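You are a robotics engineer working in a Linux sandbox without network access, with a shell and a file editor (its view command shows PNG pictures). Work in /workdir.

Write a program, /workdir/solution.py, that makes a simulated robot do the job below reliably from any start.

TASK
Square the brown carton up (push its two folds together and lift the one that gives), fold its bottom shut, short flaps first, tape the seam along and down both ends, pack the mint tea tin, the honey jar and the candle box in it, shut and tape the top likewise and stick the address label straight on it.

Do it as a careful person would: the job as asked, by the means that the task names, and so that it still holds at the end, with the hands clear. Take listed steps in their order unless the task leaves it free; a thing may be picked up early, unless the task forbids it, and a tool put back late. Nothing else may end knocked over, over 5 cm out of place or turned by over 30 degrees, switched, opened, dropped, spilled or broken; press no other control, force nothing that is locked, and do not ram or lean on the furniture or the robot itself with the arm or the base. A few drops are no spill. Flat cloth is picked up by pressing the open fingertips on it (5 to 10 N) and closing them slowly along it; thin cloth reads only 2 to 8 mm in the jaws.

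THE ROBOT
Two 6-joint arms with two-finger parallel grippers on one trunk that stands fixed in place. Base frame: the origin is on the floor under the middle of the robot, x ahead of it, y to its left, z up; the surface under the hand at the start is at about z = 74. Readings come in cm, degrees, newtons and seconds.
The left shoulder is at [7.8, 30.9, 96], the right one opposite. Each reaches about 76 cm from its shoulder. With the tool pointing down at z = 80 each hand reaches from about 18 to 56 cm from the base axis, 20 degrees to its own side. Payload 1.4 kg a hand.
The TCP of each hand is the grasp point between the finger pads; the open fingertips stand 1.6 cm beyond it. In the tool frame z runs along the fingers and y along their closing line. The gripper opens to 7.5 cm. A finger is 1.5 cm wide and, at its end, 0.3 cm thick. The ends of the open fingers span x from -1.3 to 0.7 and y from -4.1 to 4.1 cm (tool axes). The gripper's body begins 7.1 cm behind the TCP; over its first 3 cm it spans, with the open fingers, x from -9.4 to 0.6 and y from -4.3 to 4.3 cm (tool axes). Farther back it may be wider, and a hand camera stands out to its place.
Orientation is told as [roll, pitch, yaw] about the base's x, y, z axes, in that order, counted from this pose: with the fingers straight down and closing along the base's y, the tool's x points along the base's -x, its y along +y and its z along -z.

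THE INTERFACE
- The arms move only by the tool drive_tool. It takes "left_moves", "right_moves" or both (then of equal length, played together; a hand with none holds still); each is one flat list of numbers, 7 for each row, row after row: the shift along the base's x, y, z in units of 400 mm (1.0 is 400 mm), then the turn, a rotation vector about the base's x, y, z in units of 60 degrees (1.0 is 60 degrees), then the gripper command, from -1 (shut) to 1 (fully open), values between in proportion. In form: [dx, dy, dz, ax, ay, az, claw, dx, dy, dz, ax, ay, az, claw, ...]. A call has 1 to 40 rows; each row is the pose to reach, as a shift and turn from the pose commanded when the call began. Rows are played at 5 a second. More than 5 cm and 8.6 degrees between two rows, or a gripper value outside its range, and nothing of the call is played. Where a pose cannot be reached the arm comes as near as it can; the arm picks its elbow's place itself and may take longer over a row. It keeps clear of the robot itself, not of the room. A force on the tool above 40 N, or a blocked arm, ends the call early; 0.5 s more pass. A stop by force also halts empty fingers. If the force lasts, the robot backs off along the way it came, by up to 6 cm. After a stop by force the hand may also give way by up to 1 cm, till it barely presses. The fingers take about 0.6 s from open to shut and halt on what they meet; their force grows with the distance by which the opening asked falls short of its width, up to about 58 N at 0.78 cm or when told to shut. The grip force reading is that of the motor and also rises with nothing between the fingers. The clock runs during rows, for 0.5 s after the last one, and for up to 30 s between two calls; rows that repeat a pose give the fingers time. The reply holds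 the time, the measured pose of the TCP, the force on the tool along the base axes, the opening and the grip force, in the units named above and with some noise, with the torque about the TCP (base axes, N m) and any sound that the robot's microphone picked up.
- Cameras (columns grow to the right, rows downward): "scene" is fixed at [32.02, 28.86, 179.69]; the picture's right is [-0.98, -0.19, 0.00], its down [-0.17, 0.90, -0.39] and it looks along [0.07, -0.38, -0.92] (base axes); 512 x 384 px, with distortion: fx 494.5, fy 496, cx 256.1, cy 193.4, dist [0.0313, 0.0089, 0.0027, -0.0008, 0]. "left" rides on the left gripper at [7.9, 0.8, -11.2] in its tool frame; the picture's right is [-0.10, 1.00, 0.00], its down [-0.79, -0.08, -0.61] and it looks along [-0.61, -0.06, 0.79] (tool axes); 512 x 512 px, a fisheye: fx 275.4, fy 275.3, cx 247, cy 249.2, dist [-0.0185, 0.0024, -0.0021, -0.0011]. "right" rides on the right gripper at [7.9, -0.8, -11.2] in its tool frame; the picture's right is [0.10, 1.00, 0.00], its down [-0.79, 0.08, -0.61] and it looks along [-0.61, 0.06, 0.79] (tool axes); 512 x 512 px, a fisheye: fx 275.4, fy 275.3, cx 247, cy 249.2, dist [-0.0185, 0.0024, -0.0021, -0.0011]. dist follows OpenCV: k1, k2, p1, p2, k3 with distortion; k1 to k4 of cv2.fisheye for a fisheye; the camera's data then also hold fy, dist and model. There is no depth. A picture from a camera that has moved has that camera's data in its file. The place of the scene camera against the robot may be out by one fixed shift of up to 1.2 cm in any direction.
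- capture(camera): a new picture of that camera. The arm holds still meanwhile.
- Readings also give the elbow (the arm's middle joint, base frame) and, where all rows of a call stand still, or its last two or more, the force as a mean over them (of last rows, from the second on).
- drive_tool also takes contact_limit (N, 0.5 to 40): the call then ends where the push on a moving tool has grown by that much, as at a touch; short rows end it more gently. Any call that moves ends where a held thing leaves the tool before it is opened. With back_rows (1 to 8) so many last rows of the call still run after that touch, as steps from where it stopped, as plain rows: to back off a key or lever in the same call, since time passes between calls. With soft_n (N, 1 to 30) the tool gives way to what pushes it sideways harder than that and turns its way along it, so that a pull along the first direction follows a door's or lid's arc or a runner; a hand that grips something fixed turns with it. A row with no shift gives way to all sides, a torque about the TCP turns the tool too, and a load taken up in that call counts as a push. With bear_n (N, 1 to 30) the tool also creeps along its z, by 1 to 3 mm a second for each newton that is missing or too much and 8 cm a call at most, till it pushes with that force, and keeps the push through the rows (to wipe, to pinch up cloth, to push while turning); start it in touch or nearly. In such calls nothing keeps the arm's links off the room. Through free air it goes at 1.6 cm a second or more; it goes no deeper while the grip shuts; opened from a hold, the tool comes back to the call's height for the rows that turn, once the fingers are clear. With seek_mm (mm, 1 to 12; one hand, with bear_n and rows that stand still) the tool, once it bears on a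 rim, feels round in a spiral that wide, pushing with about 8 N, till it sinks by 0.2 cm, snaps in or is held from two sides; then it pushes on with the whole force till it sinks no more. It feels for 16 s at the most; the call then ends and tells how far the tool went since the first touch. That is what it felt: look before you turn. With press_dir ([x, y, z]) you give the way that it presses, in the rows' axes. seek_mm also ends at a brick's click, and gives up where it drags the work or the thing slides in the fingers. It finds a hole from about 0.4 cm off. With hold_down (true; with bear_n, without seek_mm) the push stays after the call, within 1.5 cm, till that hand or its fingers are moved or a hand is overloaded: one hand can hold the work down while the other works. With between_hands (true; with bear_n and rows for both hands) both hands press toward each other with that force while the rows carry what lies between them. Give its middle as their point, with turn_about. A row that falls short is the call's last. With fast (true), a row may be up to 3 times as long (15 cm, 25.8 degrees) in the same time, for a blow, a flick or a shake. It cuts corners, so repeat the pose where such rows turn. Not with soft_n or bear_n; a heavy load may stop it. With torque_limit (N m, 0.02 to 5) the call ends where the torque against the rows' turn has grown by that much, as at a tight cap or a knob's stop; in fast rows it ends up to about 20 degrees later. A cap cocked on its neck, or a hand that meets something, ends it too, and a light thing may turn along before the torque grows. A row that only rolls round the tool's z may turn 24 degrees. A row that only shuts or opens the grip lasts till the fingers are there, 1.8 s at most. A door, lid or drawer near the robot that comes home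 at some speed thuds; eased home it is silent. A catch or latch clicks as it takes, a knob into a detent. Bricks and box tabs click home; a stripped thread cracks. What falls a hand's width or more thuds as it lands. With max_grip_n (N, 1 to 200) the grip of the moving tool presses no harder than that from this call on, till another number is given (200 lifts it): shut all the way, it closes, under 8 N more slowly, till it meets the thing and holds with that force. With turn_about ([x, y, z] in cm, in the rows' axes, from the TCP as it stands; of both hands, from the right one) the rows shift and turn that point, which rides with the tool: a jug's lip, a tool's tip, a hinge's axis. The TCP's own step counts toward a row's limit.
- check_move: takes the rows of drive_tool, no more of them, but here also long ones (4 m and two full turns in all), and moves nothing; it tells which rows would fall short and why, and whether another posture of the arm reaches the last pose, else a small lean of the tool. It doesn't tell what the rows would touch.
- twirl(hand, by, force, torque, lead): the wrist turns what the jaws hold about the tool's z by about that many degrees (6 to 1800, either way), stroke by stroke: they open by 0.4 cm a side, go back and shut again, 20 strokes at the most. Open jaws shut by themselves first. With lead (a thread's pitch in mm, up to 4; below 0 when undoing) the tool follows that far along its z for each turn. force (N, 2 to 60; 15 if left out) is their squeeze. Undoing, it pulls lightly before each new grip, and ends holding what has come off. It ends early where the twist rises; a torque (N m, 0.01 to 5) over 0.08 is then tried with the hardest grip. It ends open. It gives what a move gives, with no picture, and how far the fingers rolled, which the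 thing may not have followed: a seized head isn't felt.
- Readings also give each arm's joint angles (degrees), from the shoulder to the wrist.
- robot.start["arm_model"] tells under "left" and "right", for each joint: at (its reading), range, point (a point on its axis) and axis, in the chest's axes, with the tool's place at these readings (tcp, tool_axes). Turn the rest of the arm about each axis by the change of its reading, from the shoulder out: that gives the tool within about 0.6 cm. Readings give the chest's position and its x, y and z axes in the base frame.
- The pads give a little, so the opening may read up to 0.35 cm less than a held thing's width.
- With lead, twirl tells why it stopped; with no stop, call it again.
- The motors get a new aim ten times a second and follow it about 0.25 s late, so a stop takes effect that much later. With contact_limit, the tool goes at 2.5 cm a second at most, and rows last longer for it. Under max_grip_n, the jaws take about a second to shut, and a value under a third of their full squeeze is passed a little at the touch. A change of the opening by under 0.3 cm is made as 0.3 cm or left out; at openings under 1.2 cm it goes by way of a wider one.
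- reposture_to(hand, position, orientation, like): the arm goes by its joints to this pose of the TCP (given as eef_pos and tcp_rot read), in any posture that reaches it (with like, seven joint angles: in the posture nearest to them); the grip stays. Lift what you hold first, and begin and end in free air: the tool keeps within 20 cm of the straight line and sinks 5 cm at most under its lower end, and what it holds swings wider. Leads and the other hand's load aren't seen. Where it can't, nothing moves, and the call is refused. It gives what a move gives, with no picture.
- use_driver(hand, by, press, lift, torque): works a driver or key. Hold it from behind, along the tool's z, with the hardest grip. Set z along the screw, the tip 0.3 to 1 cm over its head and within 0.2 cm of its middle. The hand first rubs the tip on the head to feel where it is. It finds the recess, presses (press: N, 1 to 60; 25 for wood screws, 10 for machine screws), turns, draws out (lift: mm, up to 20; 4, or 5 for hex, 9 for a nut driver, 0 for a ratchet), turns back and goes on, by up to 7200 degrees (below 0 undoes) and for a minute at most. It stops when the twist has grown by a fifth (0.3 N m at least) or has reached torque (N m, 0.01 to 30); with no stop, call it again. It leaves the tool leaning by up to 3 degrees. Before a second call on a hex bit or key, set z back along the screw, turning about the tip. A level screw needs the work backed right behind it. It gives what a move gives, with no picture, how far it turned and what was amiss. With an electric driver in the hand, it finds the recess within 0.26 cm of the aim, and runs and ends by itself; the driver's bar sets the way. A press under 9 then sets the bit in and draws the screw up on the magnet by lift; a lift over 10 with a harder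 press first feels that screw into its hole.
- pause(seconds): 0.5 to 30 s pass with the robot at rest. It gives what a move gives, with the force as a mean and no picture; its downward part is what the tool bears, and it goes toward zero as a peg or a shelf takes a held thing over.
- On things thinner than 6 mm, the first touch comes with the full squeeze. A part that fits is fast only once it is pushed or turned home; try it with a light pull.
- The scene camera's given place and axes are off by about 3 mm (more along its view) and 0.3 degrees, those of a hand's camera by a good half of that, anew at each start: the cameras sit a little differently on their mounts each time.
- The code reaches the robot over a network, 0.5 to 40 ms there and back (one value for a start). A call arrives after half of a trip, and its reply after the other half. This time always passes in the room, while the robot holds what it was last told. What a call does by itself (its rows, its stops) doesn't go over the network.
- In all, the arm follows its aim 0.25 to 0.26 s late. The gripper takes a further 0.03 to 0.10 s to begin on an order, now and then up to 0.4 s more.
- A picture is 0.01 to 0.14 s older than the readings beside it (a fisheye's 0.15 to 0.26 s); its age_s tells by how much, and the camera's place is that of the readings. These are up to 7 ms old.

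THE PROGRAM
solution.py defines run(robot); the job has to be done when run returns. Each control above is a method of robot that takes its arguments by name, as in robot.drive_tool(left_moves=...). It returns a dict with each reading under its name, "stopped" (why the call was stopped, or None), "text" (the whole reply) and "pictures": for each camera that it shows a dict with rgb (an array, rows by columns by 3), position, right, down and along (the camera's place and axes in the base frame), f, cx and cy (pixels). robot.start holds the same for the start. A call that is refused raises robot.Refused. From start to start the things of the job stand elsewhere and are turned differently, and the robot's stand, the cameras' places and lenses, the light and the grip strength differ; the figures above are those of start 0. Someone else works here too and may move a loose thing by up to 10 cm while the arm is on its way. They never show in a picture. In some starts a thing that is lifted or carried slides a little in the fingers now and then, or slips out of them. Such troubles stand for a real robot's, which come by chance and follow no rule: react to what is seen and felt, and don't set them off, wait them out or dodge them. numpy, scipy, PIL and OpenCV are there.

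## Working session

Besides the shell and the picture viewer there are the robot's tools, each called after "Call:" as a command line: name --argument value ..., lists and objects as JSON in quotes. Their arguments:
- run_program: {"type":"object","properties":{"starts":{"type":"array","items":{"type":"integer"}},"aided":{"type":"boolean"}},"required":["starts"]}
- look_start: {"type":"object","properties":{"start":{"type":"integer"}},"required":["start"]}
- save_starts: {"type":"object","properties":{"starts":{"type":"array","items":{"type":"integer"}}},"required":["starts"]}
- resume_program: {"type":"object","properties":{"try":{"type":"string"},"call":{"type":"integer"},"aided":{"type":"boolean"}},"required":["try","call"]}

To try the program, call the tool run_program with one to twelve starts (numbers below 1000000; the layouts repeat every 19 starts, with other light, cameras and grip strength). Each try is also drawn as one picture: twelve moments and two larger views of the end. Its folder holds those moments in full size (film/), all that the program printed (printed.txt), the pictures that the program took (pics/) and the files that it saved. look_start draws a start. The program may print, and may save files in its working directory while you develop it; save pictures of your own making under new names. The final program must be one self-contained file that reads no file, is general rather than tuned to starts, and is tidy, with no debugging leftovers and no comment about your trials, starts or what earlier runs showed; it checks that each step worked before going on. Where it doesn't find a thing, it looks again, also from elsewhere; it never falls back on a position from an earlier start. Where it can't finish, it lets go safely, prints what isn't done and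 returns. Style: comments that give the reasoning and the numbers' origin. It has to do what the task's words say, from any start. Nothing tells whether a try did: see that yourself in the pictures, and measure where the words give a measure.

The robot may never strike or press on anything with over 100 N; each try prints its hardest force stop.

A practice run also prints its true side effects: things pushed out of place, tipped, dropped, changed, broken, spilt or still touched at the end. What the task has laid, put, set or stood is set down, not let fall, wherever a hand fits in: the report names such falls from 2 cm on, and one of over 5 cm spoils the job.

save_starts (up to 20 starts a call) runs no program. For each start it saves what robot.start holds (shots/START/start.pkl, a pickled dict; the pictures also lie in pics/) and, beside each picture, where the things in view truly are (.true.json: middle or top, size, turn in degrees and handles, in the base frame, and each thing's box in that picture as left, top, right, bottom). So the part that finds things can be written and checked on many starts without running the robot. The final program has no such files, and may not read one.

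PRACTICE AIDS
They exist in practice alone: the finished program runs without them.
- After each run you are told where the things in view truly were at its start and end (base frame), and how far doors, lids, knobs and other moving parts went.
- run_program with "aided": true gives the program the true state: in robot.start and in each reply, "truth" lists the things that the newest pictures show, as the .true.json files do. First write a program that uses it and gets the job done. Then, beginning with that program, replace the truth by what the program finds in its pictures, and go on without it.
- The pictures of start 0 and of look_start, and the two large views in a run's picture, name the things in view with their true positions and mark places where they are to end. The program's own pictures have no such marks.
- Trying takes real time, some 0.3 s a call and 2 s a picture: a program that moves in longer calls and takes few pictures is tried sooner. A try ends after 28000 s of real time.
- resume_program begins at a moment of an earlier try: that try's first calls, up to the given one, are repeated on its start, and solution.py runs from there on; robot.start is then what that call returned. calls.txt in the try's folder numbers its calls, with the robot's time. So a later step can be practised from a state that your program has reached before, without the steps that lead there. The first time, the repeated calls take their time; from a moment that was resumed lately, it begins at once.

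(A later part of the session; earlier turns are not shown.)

```bash
cd /workdir && cat p/e_things.py p/f_see.py p/g_bench.py p/z_dev.py; cat lo.sh lr.sh sm.sh
```

```text
# ---------------------------------------------------------------- what the things look like

# Colours as brightness, log(red/green) and log(green/blue), each against the table's, as the pictures show them.
TINTS = {'red': (-0.35, 0.72, -0.13), 'crimson': (-0.35, 0.58, -0.33), 'orange': (-0.2, 0.2, 0.48), 'gold': (0.05, -0.08, 0.33),
         'green': (-0.85, -0.5, 0), 'white': (0.45, -0.21, -0.28), 'black': (-0.5, -0.22, -0.31), 'wood': (0, 0, 0)}
TINT_SPREAD = vec(0.45, 0.14, 0.18)


def rectangle(u, v, z, length, width, step=2.5):
    """Points along a level rectangle and its direction there, as an array of (point, direction)."""
    corners = vec(u, v, z) + vec((-1, -1, 0), (1, -1, 0), (1, 1, 0), (-1, 1, 0)) * vec(length, width, 0) / 2
    marks = []
    for a, b in zip(corners, np.roll(corners, -1, 0)):
        count = max(1, round(norm(b - a) / step))
        marks += [(a + (b - a) * t, unit(b - a)) for t in (np.arange(count) + 0.5) / count]
    return np.array(marks)


def ring(u, v, z, radius, count=14):
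    turns = rz(np.arange(count) * 360 / count)
    return np.stack([vec(u, v, z) + turns[..., 0] * radius, turns[..., 1]], 1)


def posts(length, width, *heights):
    return np.array([(point, Z) for point in grid([-length / 2, length / 2], [-width / 2, width / 2], heights)])


def point_of(x, y, z):
    return np.stack(np.broadcast_arrays(x, y, z), -1)


@dataclass
class Thing:
    """A rigid thing, in its own frame: u along it, v across it and the height above the table.

    Its place may be given by arrays, for as many places at once.
    """
    name: str
    solids: list       # boxes that fill it
    marks: list        # its sharp edges, as (point, direction)
    spots: dict        # colour: points that show this colour from most sides
    x: float = 0
    y: float = 0
    yaw: float = 0
    z: float = TABLE

    @property
    def R(self):
        return rz(self.yaw)

    def at(self, u=0.0, v=0.0, z=0.0):
        return point_of(self.x, self.y, self.z) + self.R @ vec(u, v, z)

    def placed(self, points):
        return self.at()[..., None, :] + points @ np.swapaxes(self.R, -1, -2)

    def boxes(self):
        return [(self.at(*centre), self.R @ R, half) for centre, R, half in self.solids]

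    def edges(self, pick=slice(None)):
        marks = np.vstack(self.marks)[pick]
        return self.placed(marks[:, 0]), marks[:, 1] @ np.swapaxes(self.R, -1, -2)


# All sizes are measured in the pictures. The goods stand on the tray's floor, 0.6 cm above the table.
TIN = Thing('mint tea tin', [box((0, 0, 4), (5, 5, 6.8))],
            [rectangle(0, 0, 7.35, 4.9, 4.9, 1.3), rectangle(0, 0, 6.2, 5, 5), rectangle(0, 0, 0.6, 4.8, 4.8), posts(4.8, 4.8, 2, 3.5, 5)],
            {'green': grid([-1.9, 1.9], [-1.9, 1.9], [1.3, 5.3]), 'gold': grid([-1.5, 1.5], [-1.5, 1.5], [7.3])})
JAR = Thing('honey jar', [box((0, 0, 3.8), (4.5, 4.5, 6.4), rz(turn)) for turn in (0, 45)],
            [ring(0, 0, 7, 2.35), ring(0, 0, 5.8, 2.45), ring(0, 0, 0.6, 2.45)],
            {'gold': ring(0, 0, 7, 1.7, 8)[:, 0], 'orange': ring(0, 0, 5, 2.3, 6)[:, 0]})
CANDLES = Thing('candle box', [box((0, 0, 3.1), (9, 4.6, 5))],
                [rectangle(0, 0, 5.6, 9, 4.6, 1.5), rectangle(0, 0, 0.6, 9, 4.6), posts(9, 4.6, 1.8, 3.1, 4.4)],
                {'crimson': grid([-3.7, -1.2, 1.2, 3.7], [-1.6, 1.6], [1.5, 5])})
TRAY = Thing('tray', [box((0, 0, 0.7), (22, 14, 1.4))], [rectangle(0, 0, 0.8, 21.3, 13.4, 1.5)], {})
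# The label lies on its feeder and stands 2.4 cm out over its near end.
LABEL = Thing('label', [box((2.6, 0, 3.7), (11.8, 12, 7.4)), box((0, 0, 7.3), (11.4, 7.6, 0.3))], [rectangle(0, 0, 7.5, 11.4, 7.6, 1)],
              {'white': grid([-5.2, -1.5, 2, 5.2], [-3.3, 3.3], [7.5]), 'black': grid([0, 3.5, 7.2], [-4.9, 4.9], [4, 7.3])})
# The tape gun lies on its side: handle, roll and roller.
GUN = Thing('tape gun', [box((-9.1, -1.65, 2.9), (12.4, 2.4, 3.2)), box((11, -3.2, 2.9), (8.5, 4, 5.6), rz(-35))]
            + [box((3.65, 1.05, 2.9), (10, 4.3, 5), rz(turn)) for turn in (0, 45, 90, 135)],
            [rectangle(-9.1, -1.65, 4.25, 12.2, 2, 1.5), rectangle(-9.1, -1.65, 1.5, 12.2, 2, 1.5), ring(3.65, 1.05, 5.4, 5.3, 20),
             ring(3.65, 1.05, 5.4, 3.7), ring(3.65, 1.05, 0.6, 5.3), ring(13.9, -4.8, 5.7, 1.05, 8)],
            {'red': np.vstack([grid([-14, -11, -8, -5], [-1.65], [2.2, 3.8]), ring(3.65, 1.05, 5.4, 2.3, 4)[:, 0]]),
             'orange': ring(3.65, 1.05, 5, 4.6, 8)[:, 0]})
# The leaflet leans back on its stand; its place is the middle of its foot.
LEAFLET = Thing('leaflet', [box(ry(30.6) @ Z * 15.2, (1, 42, 30.6), ry(30.6))], [rectangle(-15.4, 0, 0, 30, 41.9) @ ry(120.6).T], {})

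# The carton between the middle planes of its board.
LENGTH, WIDTH, HEIGHT, FLAP, BOARD = 22.05, 15.3, 9.6, 7.6, 0.35
FLAT = 3.5             # the angle between its walls as it lies flat
SHORT, LONG = ('left', 'right'), ('near', 'far')
# Points on its panels' edges: the panel, how far along each of its two sides, and which side the edge runs along.
# The hinges are left to the walls, and the corners to the long walls.
CARTON_MARKS = np.array([(panel, s, t, 1) for panel in range(12) for t in (1, -1)[:1 + (panel < 4)]
                         for s in np.linspace(-0.85, 0.85, 5 if panel % 4 < 2 else 7)]
                        + [(panel, s, t, 2) for panel in range(2, 12) for s in (1, -1) for t in (-0.6, 0, 0.6)])


@dataclass
class Carton:
    """u runs to its right end, v to its far wall and w to the end that is up. Lying, that end faces the robot.

    Its place and angles may be given by arrays, for as many cartons at once.
    """
    x: float
    y: float
    yaw: float
    skew: float = 90       # the angle between its walls
    left: float = 0        # the flaps at the end that is up: 0 in line with their walls and 90 shut
    right: float = 0
    near: float = 0
    far: float = 0
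    under: float = 0       # all flaps at the other end
    lying: float = 0       # 1 on its near wall, 0 on its end, and between the two while it is turned
    name = 'carton'
    spots = {}

    @property
    def R(self):
        return rz(self.yaw) @ rx(90 * self.lying)

    def at(self, u=0.0, v=0.0, w=0.0):
        z = (0.2 + WIDTH / 2 * sin(self.skew)) * sin(90 * self.lying) + (HEIGHT / 2 + max(0.2, FLAP * cos(self.under))) * cos(90 * self.lying)
        return point_of(self.x, self.y, TABLE + z) + self.R @ vec(u, v, w)

    def slid(self, u):
        return replace(self, x=self.x + u * cos(self.yaw), y=self.y + u * sin(self.yaw))

    def wall(self, name):
        """The middle of a wall, half its length as a vector, and its inward normal."""
        R = self.R
        along, across = R[..., 0] * LENGTH / 2, apply(R, rz(self.skew)[..., 0]) * WIDTH / 2
        side = -1 if name in ('left', 'near') else 1
        if name in SHORT:
            return self.at() + side * along, across, side * unit(np.cross(R[..., 2], across))
        return self.at() + side * across, along, -side * R[..., 1]

    def flap(self, name, angle, end=1):
        """The middle of a flap's hinge, the flap's direction from there, and the direction in which it folds."""
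        middle, _, inward = self.wall(name)
        up, angle = end * self.R[..., 2], np.asarray(angle)[..., None]
        # The short flaps fold in under the long ones, so their hinges lie a board's thickness lower.
        return middle + up * (HEIGHT / 2 - 0.4 * (name in SHORT)), up * cos(angle) + inward * sin(angle), inward * cos(angle) - up * sin(angle)

    def panels(self):
        """The walls, the upper flaps and the other flaps, each as its middle and half of each of its sides."""
        walls, flaps = [], {1: [], -1: []}
        for name in SHORT + LONG:
            middle, along, _ = self.wall(name)
            walls += [middle, along, self.R[..., 2] * (HEIGHT / 2 - 0.4 * (name in SHORT))]
            for end, angle in ((1, getattr(self, name)), (-1, self.under)):
                hinge, out, _ = self.flap(name, angle, end)
                flaps[end] += [hinge + out * FLAP / 2, along - unit(along) * 0.2, out * FLAP / 2]
        vectors = np.stack(np.broadcast_arrays(*walls, *flaps[1], *flaps[-1]), -2)
        return vectors.reshape(*vectors.shape[:-2], 12, 3, 3)

    def boxes(self):
        return [(middle, np.column_stack([unit(a), unit(b), unit(np.cross(a, b))]), vec(norm(a), norm(b), BOARD / 2))
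                for middle, a, b in self.panels()]

    def edges(self, pick=slice(None)):
        panel, s, t, way = CARTON_MARKS[pick].T
        panels, panel = self.panels(), panel.astype(int)
        points = panels[..., panel, 0, :] + s[:, None] * panels[..., panel, 1, :] + t[:, None] * panels[..., panel, 2, :]
        return points, unit(panels)[..., panel, way.astype(int), :]


def boxes_of(things):
    return [solid for thing in things for solid in thing.boxes()]
# ---------------------------------------------------------------- seeing

def hidden(eye, points, boxes):
    """Whether a box stands between the eye and each point. The boxes count as a little smaller than they are."""
    start = points + unit(eye - points) * 0.3
    blocked = np.zeros(points.shape[:-1], bool)
    for centre, R, half in boxes:
        a, way = (start - centre) @ R, (eye - start) @ R + 1e-9
        reach = np.sign(way) * np.maximum(half - 0.3, 0.02)
        blocked |= np.maximum(((-reach - a) / way).max(-1), 0) < np.minimum(((reach - a) / way).min(-1), 1)
    return blocked


class View:
    """A picture prepared for fitting models to it."""

    def __init__(self, camera, rig):
        self.camera = camera
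        self.free = self.free_of_robot(rig)
        rgb = camera.rgb.astype(np.float32)
        # The table, which fills most of the picture, gives the camera's brightness and colour cast.
        light = np.log(cv2.GaussianBlur(rgb, (0, 0), 1) + 12) @ np.float32([[1 / 3, 1, 0], [1 / 3, -1, 1], [1 / 3, 0, -1]])
        table = camera.project(grid(range(28, 58, 2), range(-60, 30, 2), [TABLE]))[None]
        table = self.read(light, table)[self.read(self.free, table) > 0.9]
        self.tint = light - np.float32(np.median(table[table[:, 1] > 0.15] if len(table) > 30 else light[self.free > 0], 0))
        # Edges as vectors of twice their angle, so that opposite gradients add up and grain cancels out.
        smooth = np.sqrt(cv2.GaussianBlur(rgb, (0, 0), 0.8))
        gx, gy = cv2.Sobel(smooth, -1, 1, 0), cv2.Sobel(smooth, -1, 0, 1)
        energy = (gx * gx + gy * gy).sum(-1)
        scale = self.free / (energy + cv2.GaussianBlur(energy, (0, 0), 2) + 4 * np.median(energy[self.free > 0]))
        self.edges = np.dstack([(gy * gy - gx * gx).sum(-1) * scale, -2 * (gx * gy).sum(-1) * scale])
        self.blurred = {}

    def free_of_robot(self, rig):
        camera = self.camera
        mask = camera.mask.copy()
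        boxes = BODY[1:] if camera.name == 'scene' else []
        for arm in rig.arms:
            q, gap = camera.postures[arm.name]
            if arm.name == camera.name:
                # Each finger moves about 22 pixels for each cm that it opens.
                for half, side in ((GRIPPER_OUTLINE[:8], 1), (GRIPPER_OUTLINE[8:], -1)):
                    cv2.fillConvexPoly(mask, cv2.convexHull(np.int32([*half, *(half + (side * 11 * gap, 0))])), 0) if gap > 1 else None
            else:
                boxes = boxes + link_boxes(arm.side, arm.true(q), gap, arm.shift)
        for centre, R, half in boxes:
            corners = centre + grid(*[(-1, 0, 1)] * 3) * (half + 0.5) @ R.T
            ahead = unit(corners - camera.p) @ camera.R[:, 2] > 0.2
            if ahead.sum() > 2:
                cv2.fillConvexPoly(mask, cv2.convexHull(np.int32(camera.project(corners[ahead]))), 0)
        return np.float32(cv2.erode(mask, np.ones((5, 5)), borderValue=0) > 0)

    @staticmethod
    def read(picture, pixels):
        return cv2.remap(picture, pixels.astype(np.float32), None, cv2.INTER_LINEAR)

    def sees(self, points, boxes):
        return self.read(self.free, self.camera.project(points)[None])[0] * ~hidden(self.camera.p, points, boxes)

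    def edge_match(self, points, directions, blur):
        """About 1 where the picture has an edge at the point and along the direction, about 0 in grain."""
        if blur not in self.blurred:
            self.blurred[blur] = cv2.GaussianBlur(self.edges, (0, 0), blur) * (1.3 + 0.5 * blur)
        pixels = self.camera.project(points)
        way = unit(self.camera.project(points + directions * 0.1) - pixels + 1e-6)
        found = self.read(self.blurred[blur], pixels)
        return found[..., 0] * (way[..., 0] ** 2 - way[..., 1] ** 2) + found[..., 1] * 2 * way[..., 0] * way[..., 1]

    def tint_match(self, points, tints):
        pixels = self.camera.project(points)
        off = (self.read(self.tint, pixels) - tints) / TINT_SPREAD
        free = self.read(self.free, pixels)
        return np.exp(-dot(off, off) / 2) * free, free


def colour_score(views, thing):
    if not thing.spots:
        return 0
    points = thing.placed(np.vstack(list(thing.spots.values())))
    tints = np.vstack([[TINTS[name]] * len(own) for name, own in thing.spots.items()])
    match, seen = sum(np.array(view.tint_match(points, tints)) for view in views)
    return (match / (seen + 1)).mean(-1)


def edge_score(views, model, boxes, blur, samples):
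    """A function that tells for an array of models how well the edges are found that are in sight as this one stands.

    A score of 0.5 means that most of them are.
    """
    seen = np.array([view.sees(model.edges()[0], boxes + model.boxes()) > 0.9 for view in views])
    pick = np.random.default_rng(0).permutation(np.flatnonzero(seen.any(0)))[:samples]
    seen = seen[:, pick]

    def score(models):
        points, directions = np.broadcast_arrays(*models.edges(pick))
        found = [view.edge_match(points[:, own], directions[:, own], blur).sum(1) for view, own in zip(views, seen) if own.any()]
        return sum(found, np.zeros(len(points))) / max(seen.sum(), 12)

    return score


def vary(model, reach, score, tries):
    """The model with the fields named in reach changed, by no more than that, so that its score is highest."""
    now, span = vec(*[getattr(model, name) for name in reach]), vec(*reach.values())
    best, least = search(lambda x: -score(replace(model, **dict(zip(reach, x.T)))), now - span, now + span, tries, 3)
    return replace(model, **dict(zip(reach, best))), -least


def locate(views, model, far, turn, others=(), **more):
    """Finds a thing within far cm and turn degrees of where the model has it; more: other fields to fit, and by how much.

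    Returns the fitted model and its score.
    """
    boxes, guesses = boxes_of(others), [model]
    radius = norm((model.edges()[0] - model.at())[:, :2]).max()
    if far > 2:
        steps, turns = np.arange(-far, far, 1.3), np.linspace(-turn, turn, 1 + 2 * round(turn * radius / 90))
        places = grid(model.x + steps, model.y + steps, model.yaw + turns)
        by_edges, scores = edge_score(views, model, boxes, 5, 50), []
< truncated lines 290-391 >
...0.5 * X, 60), (Z + 0.5 * X, 90)):
            space = self.space(model.name).plus(boxes_of([model, *doubts]))
            cameras = [self.view(arm, model.at(), space, way * (1, arm.side, 1)) if aim else self.rig.capture(arm.name) for arm in arms]
            self.views = [View(camera, self.rig) for camera in cameras + [self.rig.capture('scene')]]
            found, score = locate(self.views, model, 0, 8, others, **more)
            fits = [locate(self.views, model, 12, turn, others, **more)]
            fits += [locate(self.views, guess, 12, turn, others, skew=min(guess.skew / 4, 12)) for guess in doubts]
            moved, better = max(fits, key=lambda fit: fit[1])
            if better > score + 0.05:
                found, score = moved, better
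            report(self, model, found, score, fits)  # DEV
            if score > least:
                self.doubts = [] if doubts else self.doubts
                return self.note(found)
            aim = True
        raise Trouble(f'the {model.name} is not to be seen')

    def settle_doubt(self, **more):
        """Looks whether the carton has come to stand as was hoped, or is still as it was."""
        hoped, self.doubts = self.doubts[0], [self.carton]
        self.note(hoped)
        return self.look(hoped, *self.rig.arms, aim=True, **more)

    def approach(self, name, poses, gap, **more):
        """Brings the hands to poses(thing), {arm: pose}, and sees from there where the thing is now."""
        for _ in range(4):
            thing = self.things[name]
            planned = poses(thing)
            bring(self.rig, planned, self.space(), gap, hold=3)
            seen = self.look(thing, *planned, **more)
            there = all(norm(arm.goal[0] - pose[0]) < 0.1 for arm, pose in planned.items())
            if there and norm(seen.at() - thing.at()) < 1.5 and abs(seen.yaw - thing.yaw) < 9:
                return seen
        raise Trouble(f'the {name} does not stay where it is')

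    def best_place(self, thing, wish, give, room, extra=lambda places: 0):
        """The thing at the place (x, y, yaw) that comes nearest to the wish and leaves it room.

        give: by how much each may miss the wish at a cost of 1. room: balls, in the thing's frame and with their height
        above the table, that have to be free; those on the table also have to lie on its bare top.
        """
        boxes = BODY + boxes_of(self.others(thing.name))

        def cost(places):
            points = point_of(*places.T[:2], TABLE)[:, None] + room[:, :3] @ rz(-places[:, 2])
            lack = np.maximum(room[:, 3] - box_distance(points, boxes), 0).max(1)
            off = np.maximum(1 - self.bare_at(points[:, room[:, 2] == 0]) / 2, 0).mean(1)
            return norm((places - wish) / give) ** 2 + 9 * lack ** 2 + 40 * off + extra(places)

        (x, y, yaw), least = search(cost, vec(*wish) - 4 * vec(*give), vec(*wish) + 4 * vec(*give), 1500, 4)
        print('  place', thing.name, fmt((x, y, yaw)), 'cost %.1f' % least)  # DEV
        return replace(thing, x=x, y=y, yaw=yaw)

    def survey_pictures(self):
        """Pictures from above of each arm's side of the table."""
        cameras = []
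        for arm, targets in ((self.left, ((36, 16), (42, -8))), (self.right, ((40, -26), (38, -54)))):
            cameras += [self.view(arm, vec(*target, TABLE + 3), UNSEEN, distance=42) for target in targets]
            park(self.rig, arm, UNSEEN)
        return cameras

    def find_all(self, cameras):
        """Finds everything, in the parts of the table that the arms can work in. The last four cameras look from above."""
        rig, views = self.rig, [View(camera, self.rig) for camera in cameras]

        def find(model, where, far, turn, least=0.3, **more):
            guess = replace(model, **dict(zip(('x', 'y', 'yaw'), where)))
            region = guess.at() + grid([-1, 0, 1], [-1, 0, 1], [0]) * far * 0.7
            # Each part of the region is searched in the views that show it best.
            quality = np.array([view.sees(region, []) * unit(view.camera.p - region)[:, 2] / norm(view.camera.p - region) for view in views])
            found = locate([views[i] for i in np.unique(np.argsort(-quality, 0)[:2])], guess, far, turn, self.others(model.name), **more)[0]
            found, score = locate(views, found, 0, min(turn, 10), self.others(model.name), **more)
            if score < least:
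                raise Trouble(f'the {model.name} is not to be seen')
            return self.note(found)

        # Matching pictures with one another leaves the height of the whole open by a centimetre or two; the label settles it.
        label = find(LABEL, (50, 14, 0), 24, 50, z=2)
        drop = Z * (label.z - TABLE)
        rig.scene_shift, rig.left.shift, rig.right.shift = rig.scene_shift - drop, rig.left.shift - drop, rig.right.shift - drop
        for camera in cameras:
            camera.place(rig)
        self.note(replace(label, z=TABLE))
        find(LEAFLET, (60, -17, 0), 20, 20)
        find(GUN, (40, -54, 0), 22, 50)
        find(Carton(0, 0, 0, FLAT, lying=1), (38, -24, -95), 20, 40, least=0.2)
        candles, tin = find(CANDLES, (36, 16, 0), 26, 90), find(TIN, (36, 16, 0), 26, 45)
        middle, row = (candles.at() + tin.at()) / 2, candles.at() - tin.at()
        jar = find(JAR, (*middle[:2], 0), 12, 0, least=0.25)
        # The tray's rim hardly shows against the table, but the goods stand in a row along its middle.
        find(TRAY, (jar.x, jar.y, math.degrees(math.atan2(row[1], row[0]))), 0, 5, least=0)
        self.map_table(views)

    def map_table(self, views):
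        """Bare table is what looks like wood from some side, or lies under a known thing."""
        cells = grid(range(10, 80), range(-90, 50), [TABLE]).reshape(70, 140, 3)
        wood = np.sort([view.tint_match(cells, 0)[0] for view in views], 0)[-2] > 0.55
        known = box_distance(cells + Z, boxes_of(self.others('carton'))) < 2.5
        bare = cv2.morphologyEx(np.uint8((wood | known) & (cells[..., 0] > 16)), cv2.MORPH_CLOSE, np.ones((3, 3)))
        self.bare = cv2.distanceTransform(np.pad(bare, 1), cv2.DIST_L2, 3)[1:-1, 1:-1]
# ---------------------------------------------------------------- DEV ONLY
import re, pickle, sys, time, contextlib, traceback, os
np.set_printoptions(precision=1, suppress=True, linewidth=200)
class Dev:
    n = 0; truth = {}; fresh = {}; pics = []; calls = 0; reply = {'text': ''}
def note_truth(reply):
    Dev.fresh = {t['name'].replace('brown carton ', ''): t for t in reply.get('truth', [])}; Dev.truth.update(Dev.fresh)
def fmt(v, d=1): return ' '.join(f'{x:.{d}f}' for x in v)
def flaps_text():
    T = Dev.fresh; sh = lambda k: ''.join(w[0].upper() if w == 'back' else w[0] for w in k.split()[:2])
    out = [f"{sh(k)}={t['now']:.0f}" for k, t in sorted(T.items(), key=lambda k: k[0].split()[1:]) if 'now' in t and 'flap' in k and abs(t['now']) > 1.5 and not ('bottom' in k and abs(t['now'] - 90) < 0.5)]
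    for k in ('left wall', 'right wall', 'back wall'):
        if k in T: out.append('th=%.0f' % (T[k]['now'] if k[0] != 'b' else 180 - T[k]['now'])); break
    if 'brown carton' in T: t = T['brown carton']; out.append(f"{fmt(t['centre'])} y{t['yaw']:.0f} t{t['tilt']}")
    return ' '.join(out)
class Spy:
    def __init__(s, robot): Dev.last = robot.start; s.r = robot; s.start = robot.start; s.Refused = robot.Refused; note_truth(robot.start)
    def __getattr__(s, k):
        def call(**kw):
            r = getattr(s.r, k)(**kw); Dev.n += 1
            if k != 'check_move': note_truth(r); Dev.reply = r
            if k == 'drive_tool': Dev.last = r
            return r
        return call
_drive, _capture = Rig.drive, Rig.capture
def drive(self, part, options):
    try: _drive(self, part, options)
    except Unreachable as e: Dev.reply = dict(Dev.last, text='', stopped='UNREACHABLE ' + re.sub(r'(, \d+)+|; another.*', '', str(e))); raise
    finally:
        extra = [l for l in Dev.reply['text'].split('\n') if not l.startswith(('clock', 'left_', 'right_', 'chest', 'left joints', 'right joints'))]
        print(f'[{Dev.n}]', ' | '.join(f"{a.name[0]} {fmt(a.goal[0] + a.goal[1] @ TIP)} e {fmt(a.lag)} F {fmt(Dev.reply[a.name + '_force'], 0)}" + (f' gap {a.gap}' if abs(a.gap - a.grip) > 0.15 else '') for a in part[0]), '|', flaps_text(), *(['!!', Dev.reply['stopped'], *extra] if extra or Dev.reply['stopped'] else []))
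def capture(self, name):
    c = _capture(self, name); c.truth = dict(Dev.truth); c.fresh = set(Dev.fresh); c.n = Dev.n; Dev.pics.append(c); return c
Rig.drive, Rig.capture = drive, capture
class Pickler(pickle.Pickler):
    def persistent_id(s, o):
        if isinstance(o, Spy): return 'robot'
        if isinstance(o, type) and o.__name__ in globals() and globals()[o.__name__] is o and o.__module__ == __name__: return 'class:' + o.__name__
def save(obj, path):
    with open(path, 'wb') as f: Pickler(f).dump(obj)
def load(path, robot=None):
    with open(path, 'rb') as f:
        u = pickle.Unpickler(f); u.persistent_load = lambda k: robot if k == 'robot' else globals()[k[6:]]; return u.load()
def resume(robot, pattern):
    import glob
    def off(f):
        b = load(f, robot)[0]; return sum(norm(a.reading[0] - robot.start[a.name + '_eef_pos']) for a in b.rig.arms)
    f = min(glob.glob('/workdir/runs/' + pattern), key=off); print('RESUME', f, off(f)); bench, Dev.n, Dev.truth = load(f, robot); Dev.start = int(re.search(r'start(\d+)', f)[1])
    return bench
TRUE = {'mint tea tin': ('mint tea tin', 0, 90), 'honey jar': ('honey jar', 0, 1e-3), 'candle box': ('candle box', 0, 180), 'tray': ('gift tray', 0, 180), 'label': ('address label', 90, 360), 'tape gun': ('red tape gun', 0, 360)}
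def true_carton(T):
    for a, b in (('left wall', 'right wall'), ('brown carton', 'back wall')):
        if a in T and b in T and 'brown carton' in T: return (vec(*T[a]['centre']) + T[b]['centre']) / 2, T['brown carton']['yaw']
def error_of(t, T):
    if t.name == 'carton':
        c = true_carton(T)
        if c: return vec(*(t.at() - c[0]), wrap(t.yaw - c[1], 180))
    elif t.name in TRUE and TRUE[t.name][0] in T:
        k, dy, period = TRUE[t.name]; return vec(t.x - T[k]['centre'][0], t.y - T[k]['centre'][1], 0, wrap(t.yaw - T[k]['yaw'] - dy, period))
def report(bench, model, found, score, fits):
    e = error_of(found, Dev.truth); g = getattr(bench, 'gauge', 0)
    print('  LOOK', found.name, fmt((found.x, found.y, found.yaw)), ('skew %.0f' % found.skew if found.name == 'carton' else ''), 'moved', fmt((found.x - model.x, found.y - model.y, found.yaw - model.yaw)), 'score %.2f' % score, *['(%.2f)' % f[1] for f in fits[1:]], 'err', '?' if e is None else fmt(e - g))
    for c in Dev.pics[-len(bench.views):]: c.found = found
def mark(bench, name):
    views, bench.views = bench.views, []; save((bench, Dev.n, Dev.truth), f'state_{name}.pkl'); bench.views = views
    print('MARK', name, 'call', Dev.n, 'cpu %.0f' % time.process_time(), 'clock', Dev.reply.get('clock') if isinstance(Dev.reply, dict) else '')
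def dev_survey(robot):
    rig = Rig(robot); cameras = calibration_views(rig); fit_rig(rig, cameras); bench = Bench(rig)
    bench.find_all(cameras + bench.survey_pictures())
    E = {k: error_of(t, Dev.truth) for k, t in bench.things.items()}; E = {k: e for k, e in E.items() if e is not None}
    bench.gauge = np.median(list(E.values()), 0) * (1, 1, 0, 0) if E else 0
    print('gauge', bench.gauge, *[f'| {k[:3]} {fmt(e - bench.gauge)}' for k, e in E.items()])
    return bench
def run(robot):
    t = time.time()
    with open('out.txt', 'w', buffering=1) as f, contextlib.redirect_stdout(f):
        try: dev_main(Spy(robot))
        except Exception: traceback.print_exc(file=f); sys.stderr.write('EXC\n')
    for c in Dev.pics: c.rgb = c.mask = None
    save(Dev.pics, 'pics.pkl'); print('wall', round(time.time() - t), 'cpu', round(time.process_time()))
def true_roller(bench):
    T = Dev.fresh; g = T.get('red tape gun'); c = bench.carton
    pair = next(((a, b) for a, b in (('left wall', 'right wall'), ('brown carton', 'back wall')) if a in T and b in T), None)
    if g is None or 'brown carton' not in T: return None
    R = rz(c.yaw + wrap(T['brown carton']['yaw'] - c.yaw, 180))
    if pair: mid = (vec(*T[pair[0]]['centre']) + T[pair[1]]['centre']) / 2
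    else: d = vec(*T['brown carton']['centre']); s = np.sign((c.at() - d) @ R[:, 1]); mid = d + R @ vec(0.35, 7.63 * s, 0)
    G = bench.right.pose[1] @ WORK_GRIPS[c.under][1].T; a = unit(vec(*g['centre']) - g['handles'][0]); b = G @ unit(vec(9.36, 1.75, 0))
    return (vec(*g['centre']) + turned(np.degrees(np.cross(b, a))) @ G @ vec(14, -4.9, 0) - mid) @ R
def show_roller(stroke, want, press, pull):
    bench = stroke.bench; t = true_roller(bench); G = bench.carton.R.T @ bench.right.pose[1] @ WORK_GRIPS[bench.carton.under][1].T
    h = ' '.join(l[7:] for l in Dev.reply['text'].split('\n') if l.startswith('heard'))
    print(f'<{Dev.n}>', fmt(want[::2]), 'F', fmt((press, pull)), '| is', fmt(stroke.roller), 'L%.0f' % np.degrees(np.arctan2(-G[2, 0], G[0, 0])), 'a%.1f' % stroke.aside, '| T', '?' if t is None else fmt(t), h)
#!/bin/bash
# lo.sh RUN START [FROM] [TO]: the log from/to a pattern
python3 - "$@" <<'PY'
import sys,re,glob,os
r,s=sys.argv[1:3]; L=open(glob.glob(f'/workdir/runs/{int(r):03d}_start{s}/out.txt')[0]).read().splitlines()
a=sys.argv[3] if len(sys.argv)>3 else 'MARK survey'; i=next((k for k,l in enumerate(L) if a in l),0); L=L[i:]
if len(sys.argv)>4: j=next((k for k,l in enumerate(L) if sys.argv[4] in l and k),len(L)); L=L[:j+1]
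out=[]; tb=[]
for l in L:
    if l.startswith('  File'): tb.append(l.split()[-1]); continue
    if l.startswith('Traceback') or (tb and l.startswith('    ')): continue
    if tb: l=l+' '+'>'.join(tb[2:]); tb=[]
    l=re.sub(r'      m -?\d+ c -?[\d.]+','',l) if not os.environ.get('M') else l
    if os.environ.get('Q') and l.startswith('[') and '!!' not in l: continue
    out.append(l[:int(os.environ.get('W',190))])
print('\n'.join(out[-int(os.environ.get('N',200)):]))
PY
#!/bin/bash
# lr.sh RUN START FROMCALL TOCALL [STEP]: the log between two calls
awk -v a=$3 -v b=$4 -v s=${5:-1} '/^\[[0-9]+\]/{n=substr($1,2,length($1)-2)+0; k++; if (k%s && !/!!/) next} n>=a && n<=b' runs/$(printf %03d $1)_start$2/out.txt | sed -E "$([ -z "$M" ] && echo 's/      m -?[0-9]+ c -?[0-9.]+//g;') s/ F -?[0-9]+ -?[0-9]+ -?[0-9]+/$([ -n "$F" ] && echo '&')/g" | cut -c1-${W:-180}
#!/bin/bash
# sm.sh RUN [STARTS]: marks and retries
r=$(printf %03d $1); shift
for d in $(ls -d runs/${r}_start* | sort -V); do s=${d##*start}; if [ $# -gt 0 ] && [[ ! " $* " =~ " $s " ]]; then continue; fi
echo "== $s: $(grep -a "^MARK" $d/out.txt | awk '{printf "%s:%s ", $2, $4}')"
awk '/^\[[0-9]+\]/{n=$1} /^MARK/{m=$2} /RETRY|Error|^NOT DONE/{print "   ", m, n, substr($0, 1, 250)}' $d/out.txt | sed 's/  !! RETRY//; s/hand out of reach, approached as far as the arm can//' | head -${H:-8}
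done
```

```bash
cd /workdir && sed -n 152,275p p/b_robot.py; sed -n 1,8p p/c_plan.py
```

```text
        self.heard = ' '.join(line for line in lines if line.startswith('heard'))
        why = reply['stopped'] or ' '.join(line for line in lines if 'out of reach' in line)
        for arm in part[0]:
            arm.command, arm.aim, arm.heading = part[-1][arm]
            if why:
                arm.rest()
        if why:
            raise Stopped(why)

    def follow(self, paths, step=1.0, hold=0, steer=(), **options):
        """Takes each arm in {arm: [(position, rotation[, force]), ...]} through its poses, in straight lines.

        Arms in steer make up for their lag every third row, and so overcome a resistance that isn't known.
        """
        rows, last = {arm: [] for arm in paths}, {arm: arm.goal for arm in paths}
        for poses in zip(*paths.values()):
            count = max(steps_between(last[arm], pose, step, min(3 * step + 1.5, 7)) for arm, pose in zip(paths, poses))
            for arm, pose in zip(paths, poses):
                for p, R in between(last[arm], pose, count):
                    q, margin = arm.solve(p, R)
                    if margin < -1:
                        raise Trouble(f'the {arm.name} arm cannot reach {p.round()}')
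                    rows[arm].append((q, pose[2] if len(pose) > 2 else NO_FORCE))
                last[arm] = pose
        rows = {arm: own + own[-1:] * hold for arm, own in rows.items()}
        total = len(next(iter(rows.values())))
        chunk = 3 if steer else total
        for i in range(0, total, chunk):
            self.play({arm: own[i:i + chunk] for arm, own in rows.items()}, **options)
            for arm in steer:
                if norm(arm.lag) > 3:
                    raise Trouble(f'the {arm.name} hand is held up')
                arm.trim = np.clip(arm.trim + 0.8 * (arm.aim - arm.q), -TRIM_LIMIT, TRIM_LIMIT)

    def move(self, arm, *poses, **options):
        self.follow({arm: poses}, **options)

    def shift(self, arm, by, **options):
        p, R = arm.goal
        self.move(arm, (p + by, R), **options)

    def settle(self, arm):
        """Works off the few millimetres by which an arm comes to rest beside its aim."""
        for _ in range(3):
            if norm(arm.lag) < 0.15:
                break
            arm.trim = np.clip(arm.trim + 0.8 * (arm.aim - arm.q), -TRIM_LIMIT, TRIM_LIMIT)
            self.move(arm, arm.goal, hold=1)

    def jaws(self, arm, gap, **options):
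        arm.grip = float(np.clip(gap, 0, 7.5))
        self.move(arm, arm.goal, hold=6 if gap == 0 else 3, **options)


# ---------------------------------------------------------------- cameras

# What the shut gripper covers of its own camera's picture, and the fisheye's image circle.
GRIPPER_OUTLINE = np.array([(245, 200), (272, 243), (316, 298), (330, 335), (388, 338), (388, 422), (338, 457), (338, 512),
                            (156, 512), (156, 457), (104, 422), (104, 338), (162, 335), (176, 295), (218, 243)])
HAND_MASK = cv2.fillPoly(cv2.circle(np.zeros((512, 512), np.uint8), (247, 249), 292, 255, -1), [GRIPPER_OUTLINE], 0)


class Camera:
    """One picture with the lens and the place that it was taken from."""

    def __init__(self, name, data, rig):
        self.name, self.rgb = name, data['rgb']
        self.focal, self.centre = vec(data['f'], data.get('fy', data['f'])), vec(data['cx'], data['cy'])
        self.lens, self.fisheye = vec(*data.get('dist', [0] * 5)), data.get('model') == 'fisheye'
        u, _, vt = np.linalg.svd(np.column_stack([data['right'], data['down'], data['along']]))
        self.given = vec(*data['position']), u @ vt
        self.postures = {arm.name: (arm.q - PLAY * arm.heading, arm.gap) for arm in rig.arms}
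        self.mask = HAND_MASK if self.fisheye else np.full(self.rgb.shape[:2], 255, np.uint8)
        for arm in rig.arms:
            if arm.name == name:
                p, R = arm.reading
                self.given = (self.given[0] - p) @ R, R.T @ self.given[1]
        self.place(rig)

    def place(self, rig):
        """Sets the camera's true pose from the rig's calibration."""
        if self.name == 'scene':
            self.p, self.R = self.given[0] + rig.scene_shift, rig.scene_turn @ self.given[1]
        else:
            arm = getattr(rig, self.name)
            p, R = arm.pose_at(self.postures[self.name][0])
            self.p, self.R = p + R @ (self.given[0] + arm.eye_shift), R @ arm.eye_turn @ self.given[1]

    def distort(self, x, y):
        k = self.lens
        r2 = x * x + y * y
        gain = 1 + r2 * (k[0] + r2 * (k[1] + r2 * k[4]))
        return np.stack([x * gain + 2 * k[2] * x * y + k[3] * (r2 + 2 * x * x), y * gain + k[2] * (r2 + 2 * y * y) + 2 * k[3] * x * y], -1)

    def stretch(self, angle):
        k, a2 = self.lens, angle * angle
        return 1 + a2 * (k[0] + a2 * (k[1] + a2 * (k[2] + a2 * k[3])))

    def project(self, points):
        c = (points - self.p) @ self.R
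        if self.fisheye:
            r = np.hypot(c[..., 0], c[..., 1]) + 1e-9
            angle = np.minimum(np.arctan2(r, c[..., 2]), 1.4)
            return c[..., :2] * (angle * self.stretch(angle) / r)[..., None] * self.focal + self.centre
        depth = np.maximum(c[..., 2], 1)
        return self.distort(np.clip(c[..., 0] / depth, -2, 2), np.clip(c[..., 1] / depth, -2, 2)) * self.focal + self.centre

    def rays(self, pixels):
        """Unit vectors toward these pixels, in the camera's axes."""
        seen = (pixels - self.centre) / self.focal
        if self.fisheye:
            r = angle = norm(seen) + 1e-9
            for _ in range(6):
                angle = r / self.stretch(angle)
            return np.c_[seen * (np.sin(angle) / r)[:, None], np.cos(angle)]
        ideal = seen
        for _ in range(6):
            ideal = ideal + seen - self.distort(*ideal.T)
        return unit(np.c_[ideal, np.ones(len(ideal))])
# ---------------------------------------------------------------- clearance and paths

# The robot's own platform, mast and head, measured in its pictures, and the table.
PLATFORM = box((0, 0, 84), (31.6, 90, 8.4))
BODY = [PLATFORM, box((-4.6, 0, 115), (7, 7, 60)), box((-3, 0, 146), (20, 26, 16))]
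ARM_BASES = [box((6, y, 93.5), (10, 10, 11)) for y in (-30, 30)]
TABLE_TOP = box((60, 0, TABLE - 5), (90, 200, 10))
EYE = vec(7.9, 0.8, -11.2)             # the left hand's camera in its tool frame; the right one's is mirrored
```

```bash
cd /workdir && sed -n 112,160p p/f_see.py; sed -n 1,72p p/g_bench.py
```

```text
    Returns the fitted model and its score.
    """
    boxes, guesses = boxes_of(others), [model]
    radius = norm((model.edges()[0] - model.at())[:, :2]).max()
    if far > 2:
        steps, turns = np.arange(-far, far, 1.3), np.linspace(-turn, turn, 1 + 2 * round(turn * radius / 90))
        places = grid(model.x + steps, model.y + steps, model.yaw + turns)
        by_edges, scores = edge_score(views, model, boxes, 5, 50), []
        for part in np.array_split(places, 1 + len(places) // 3000):
            models = replace(model, x=part[:, 0], y=part[:, 1], yaw=part[:, 2])
            # A thing does not stand in another one: the tin's lid is as golden as the jar's.
            scores.append((colour_score(views, models) if model.spots else by_edges(models)) - (box_distance(models.at(0, 0, 4), boxes) < 1))
        scores, guesses = np.concatenate(scores), []
        # Creases and print look much like edges, so the best few places all get a closer look.
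        for _ in range(2 if model.spots else 5):
            x, y, yaw = places[scores.argmax()]
            guesses.append(replace(model, x=x, y=y, yaw=yaw))
            scores[norm(places[:, :2] - (x, y)) < 3] = -9
    reach, fits = dict(x=2, y=2, yaw=min(turn, 200 / radius), **more), []
    for guess in guesses:
        points = guess.edges()[0]
        near = sorted(views, key=lambda view: -view.sees(points, boxes).mean() / norm(view.camera.p - guess.at()))[:6]
        by_edges = edge_score(near, guess, boxes, 3.5, 70)
        guess = vary(guess, reach, lambda models: by_edges(models) + colour_score(near, models) / 2, 700)[0]
        guess, score = vary(guess, {name: span * 0.3 for name, span in reach.items()}, edge_score(near, guess, boxes, 2, 120), 150)
        fits.append((score + colour_score(near, replace(guess, x=vec(guess.x))), guess, near))
    _, model, near = max(fits, key=lambda fit: fit[0])
    return vary(model, {name: span * 0.12 for name, span in reach.items()}, edge_score(near, model, boxes, 1, 400), 100)


def flap_angle(views, carton, name, low, high):
    """The angle in this range at which the pictures show the flap's edges best, and its score."""
    panel = 4 + (SHORT + LONG).index(name)
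    angles = np.arange(low, high + 1, 1.5)
    points, directions = replace(carton, **{name: angles}).edges(CARTON_MARKS[:, 0] == panel)
    boxes = [solid for i, solid in enumerate(carton.boxes()) if i != panel]
    found = seen = 0
    for view in views:
        weights = view.sees(points.reshape(-1, 3), boxes).reshape(len(angles), -1)
        found, seen = found + (view.edge_match(points, directions, 1.5) * weights).sum(1), seen + weights.sum(1)
    score = found / np.maximum(seen, 0.5 * len(views) * points.shape[1])
    # Where the pictures show little, the angle that was expected is the likelier one.
    best = (score + 0.12 * np.exp(-((angles - getattr(carton, name)) / 15) ** 2)).argmax()
    return angles[best], score[best]
# ---------------------------------------------------------------- the bench: what is known about the table

class Bench:
    """The robot with what it has seen of the table."""

    def __init__(self, rig):
        self.rig, self.left, self.right = rig, rig.left, rig.right
        self.things = {}         # by name, all that stands on the table
        self.doubts = []         # how else the carton may stand, while a step is under way
        self.failures = 0        # of the step that is under way
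        self.views = []          # the latest look
        self.bare = None         # for each square cm, the distance to the table's edge or to something unknown

    @property
    def carton(self):
        return self.things['carton']

    def note(self, thing):
        self.things[thing.name] = thing
        return thing

    def others(self, *names):
        return [thing for thing in self.things.values() if thing.name not in names]

    def space(self, *without):
        return Space(BODY + [TABLE_TOP] + boxes_of(self.others(*without)))

    def bare_at(self, points):
        x, y = np.clip(np.round(points[..., :2] - (10, -90)).astype(int), 0, (69, 139)).T
        return self.bare[x, y].T

    def view(self, arm, target, space, way=None, distance=36.0):
        """A hand camera's picture of the target, if possible from this direction."""
        rig = self.rig
        space = space.beside(rig.other(arm))
        blockers = link_boxes(-arm.side, rig.other(arm).q, 0) + BODY

        def poses(x):
            sight = rz(x[:, 0]) @ ry(90 + x[:, 1])
            # The fingers cover the picture's lower half; what lies 12 degrees off the tool's axis is in the clear.
            R = sight @ rz(x[:, 2]) @ ry(12)
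            eye = target - sight[..., 2] * x[:, 3:]
            return eye - R @ (EYE * (1, arm.side, 1)), R, eye

        def cost(x):
            p, R, eye = poses(x)
            q = arm.solve(p, R)[0]
            wish = ((x[:, 3] - distance) / 6) ** 2 + (norm(q - arm.aim) / 120) ** 2
            wish += 12 * (1 - unit(eye - target) @ (Z if way is None else unit(way)))
            line = target + np.linspace(0.2, 1, 6)[:, None, None] * (eye - target)
            return posture_cost(arm, p, R, arm.grip, space, wish + 5 * (box_distance(line, blockers).min(0) < 4), room=4, keep=120)

        x, least = search(cost, (-180, 25, -180, 0.7 * distance), (180, 90, 180, 1.4 * distance), 2500, 3)
        if least > 200:
            raise Trouble(f'the {arm.name} camera cannot be brought to bear')
        p, R, _ = poses(x[None])
        travel(rig, arm, (p[0], R[0]), space, hold=3)
        return rig.capture(arm.name)

    def look(self, model, *arms, aim=False, least=0.25, **more):
        """Finds a thing that should be where the model has it, but may have been moved by a hand's breadth.

        The first pictures are taken from where the arms stand, unless aim is set. more: other fields to fit.
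        """
        doubts, others = [guess for guess in self.doubts if guess.name == model.name], self.others(model.name)
        for way, turn in ((Z + 0.5 * Y, 30), (Z - 0.5 * X, 60), (Z + 0.5 * X, 90)):
            space = self.space(model.name).plus(boxes_of([model, *doubts]))
            cameras = [self.view(arm, model.at(), space, way * (1, arm.side, 1)) if aim else self.rig.capture(arm.name) for arm in arms]
            self.views = [View(camera, self.rig) for camera in cameras + [self.rig.capture('scene')]]
            found, score = locate(self.views, model, 0, 8, others, **more)
            fits = [locate(self.views, model, 12, turn, others, **more)]
            fits += [locate(self.views, guess, 12, turn, others, skew=min(guess.skew / 4, 12)) for guess in doubts]
```

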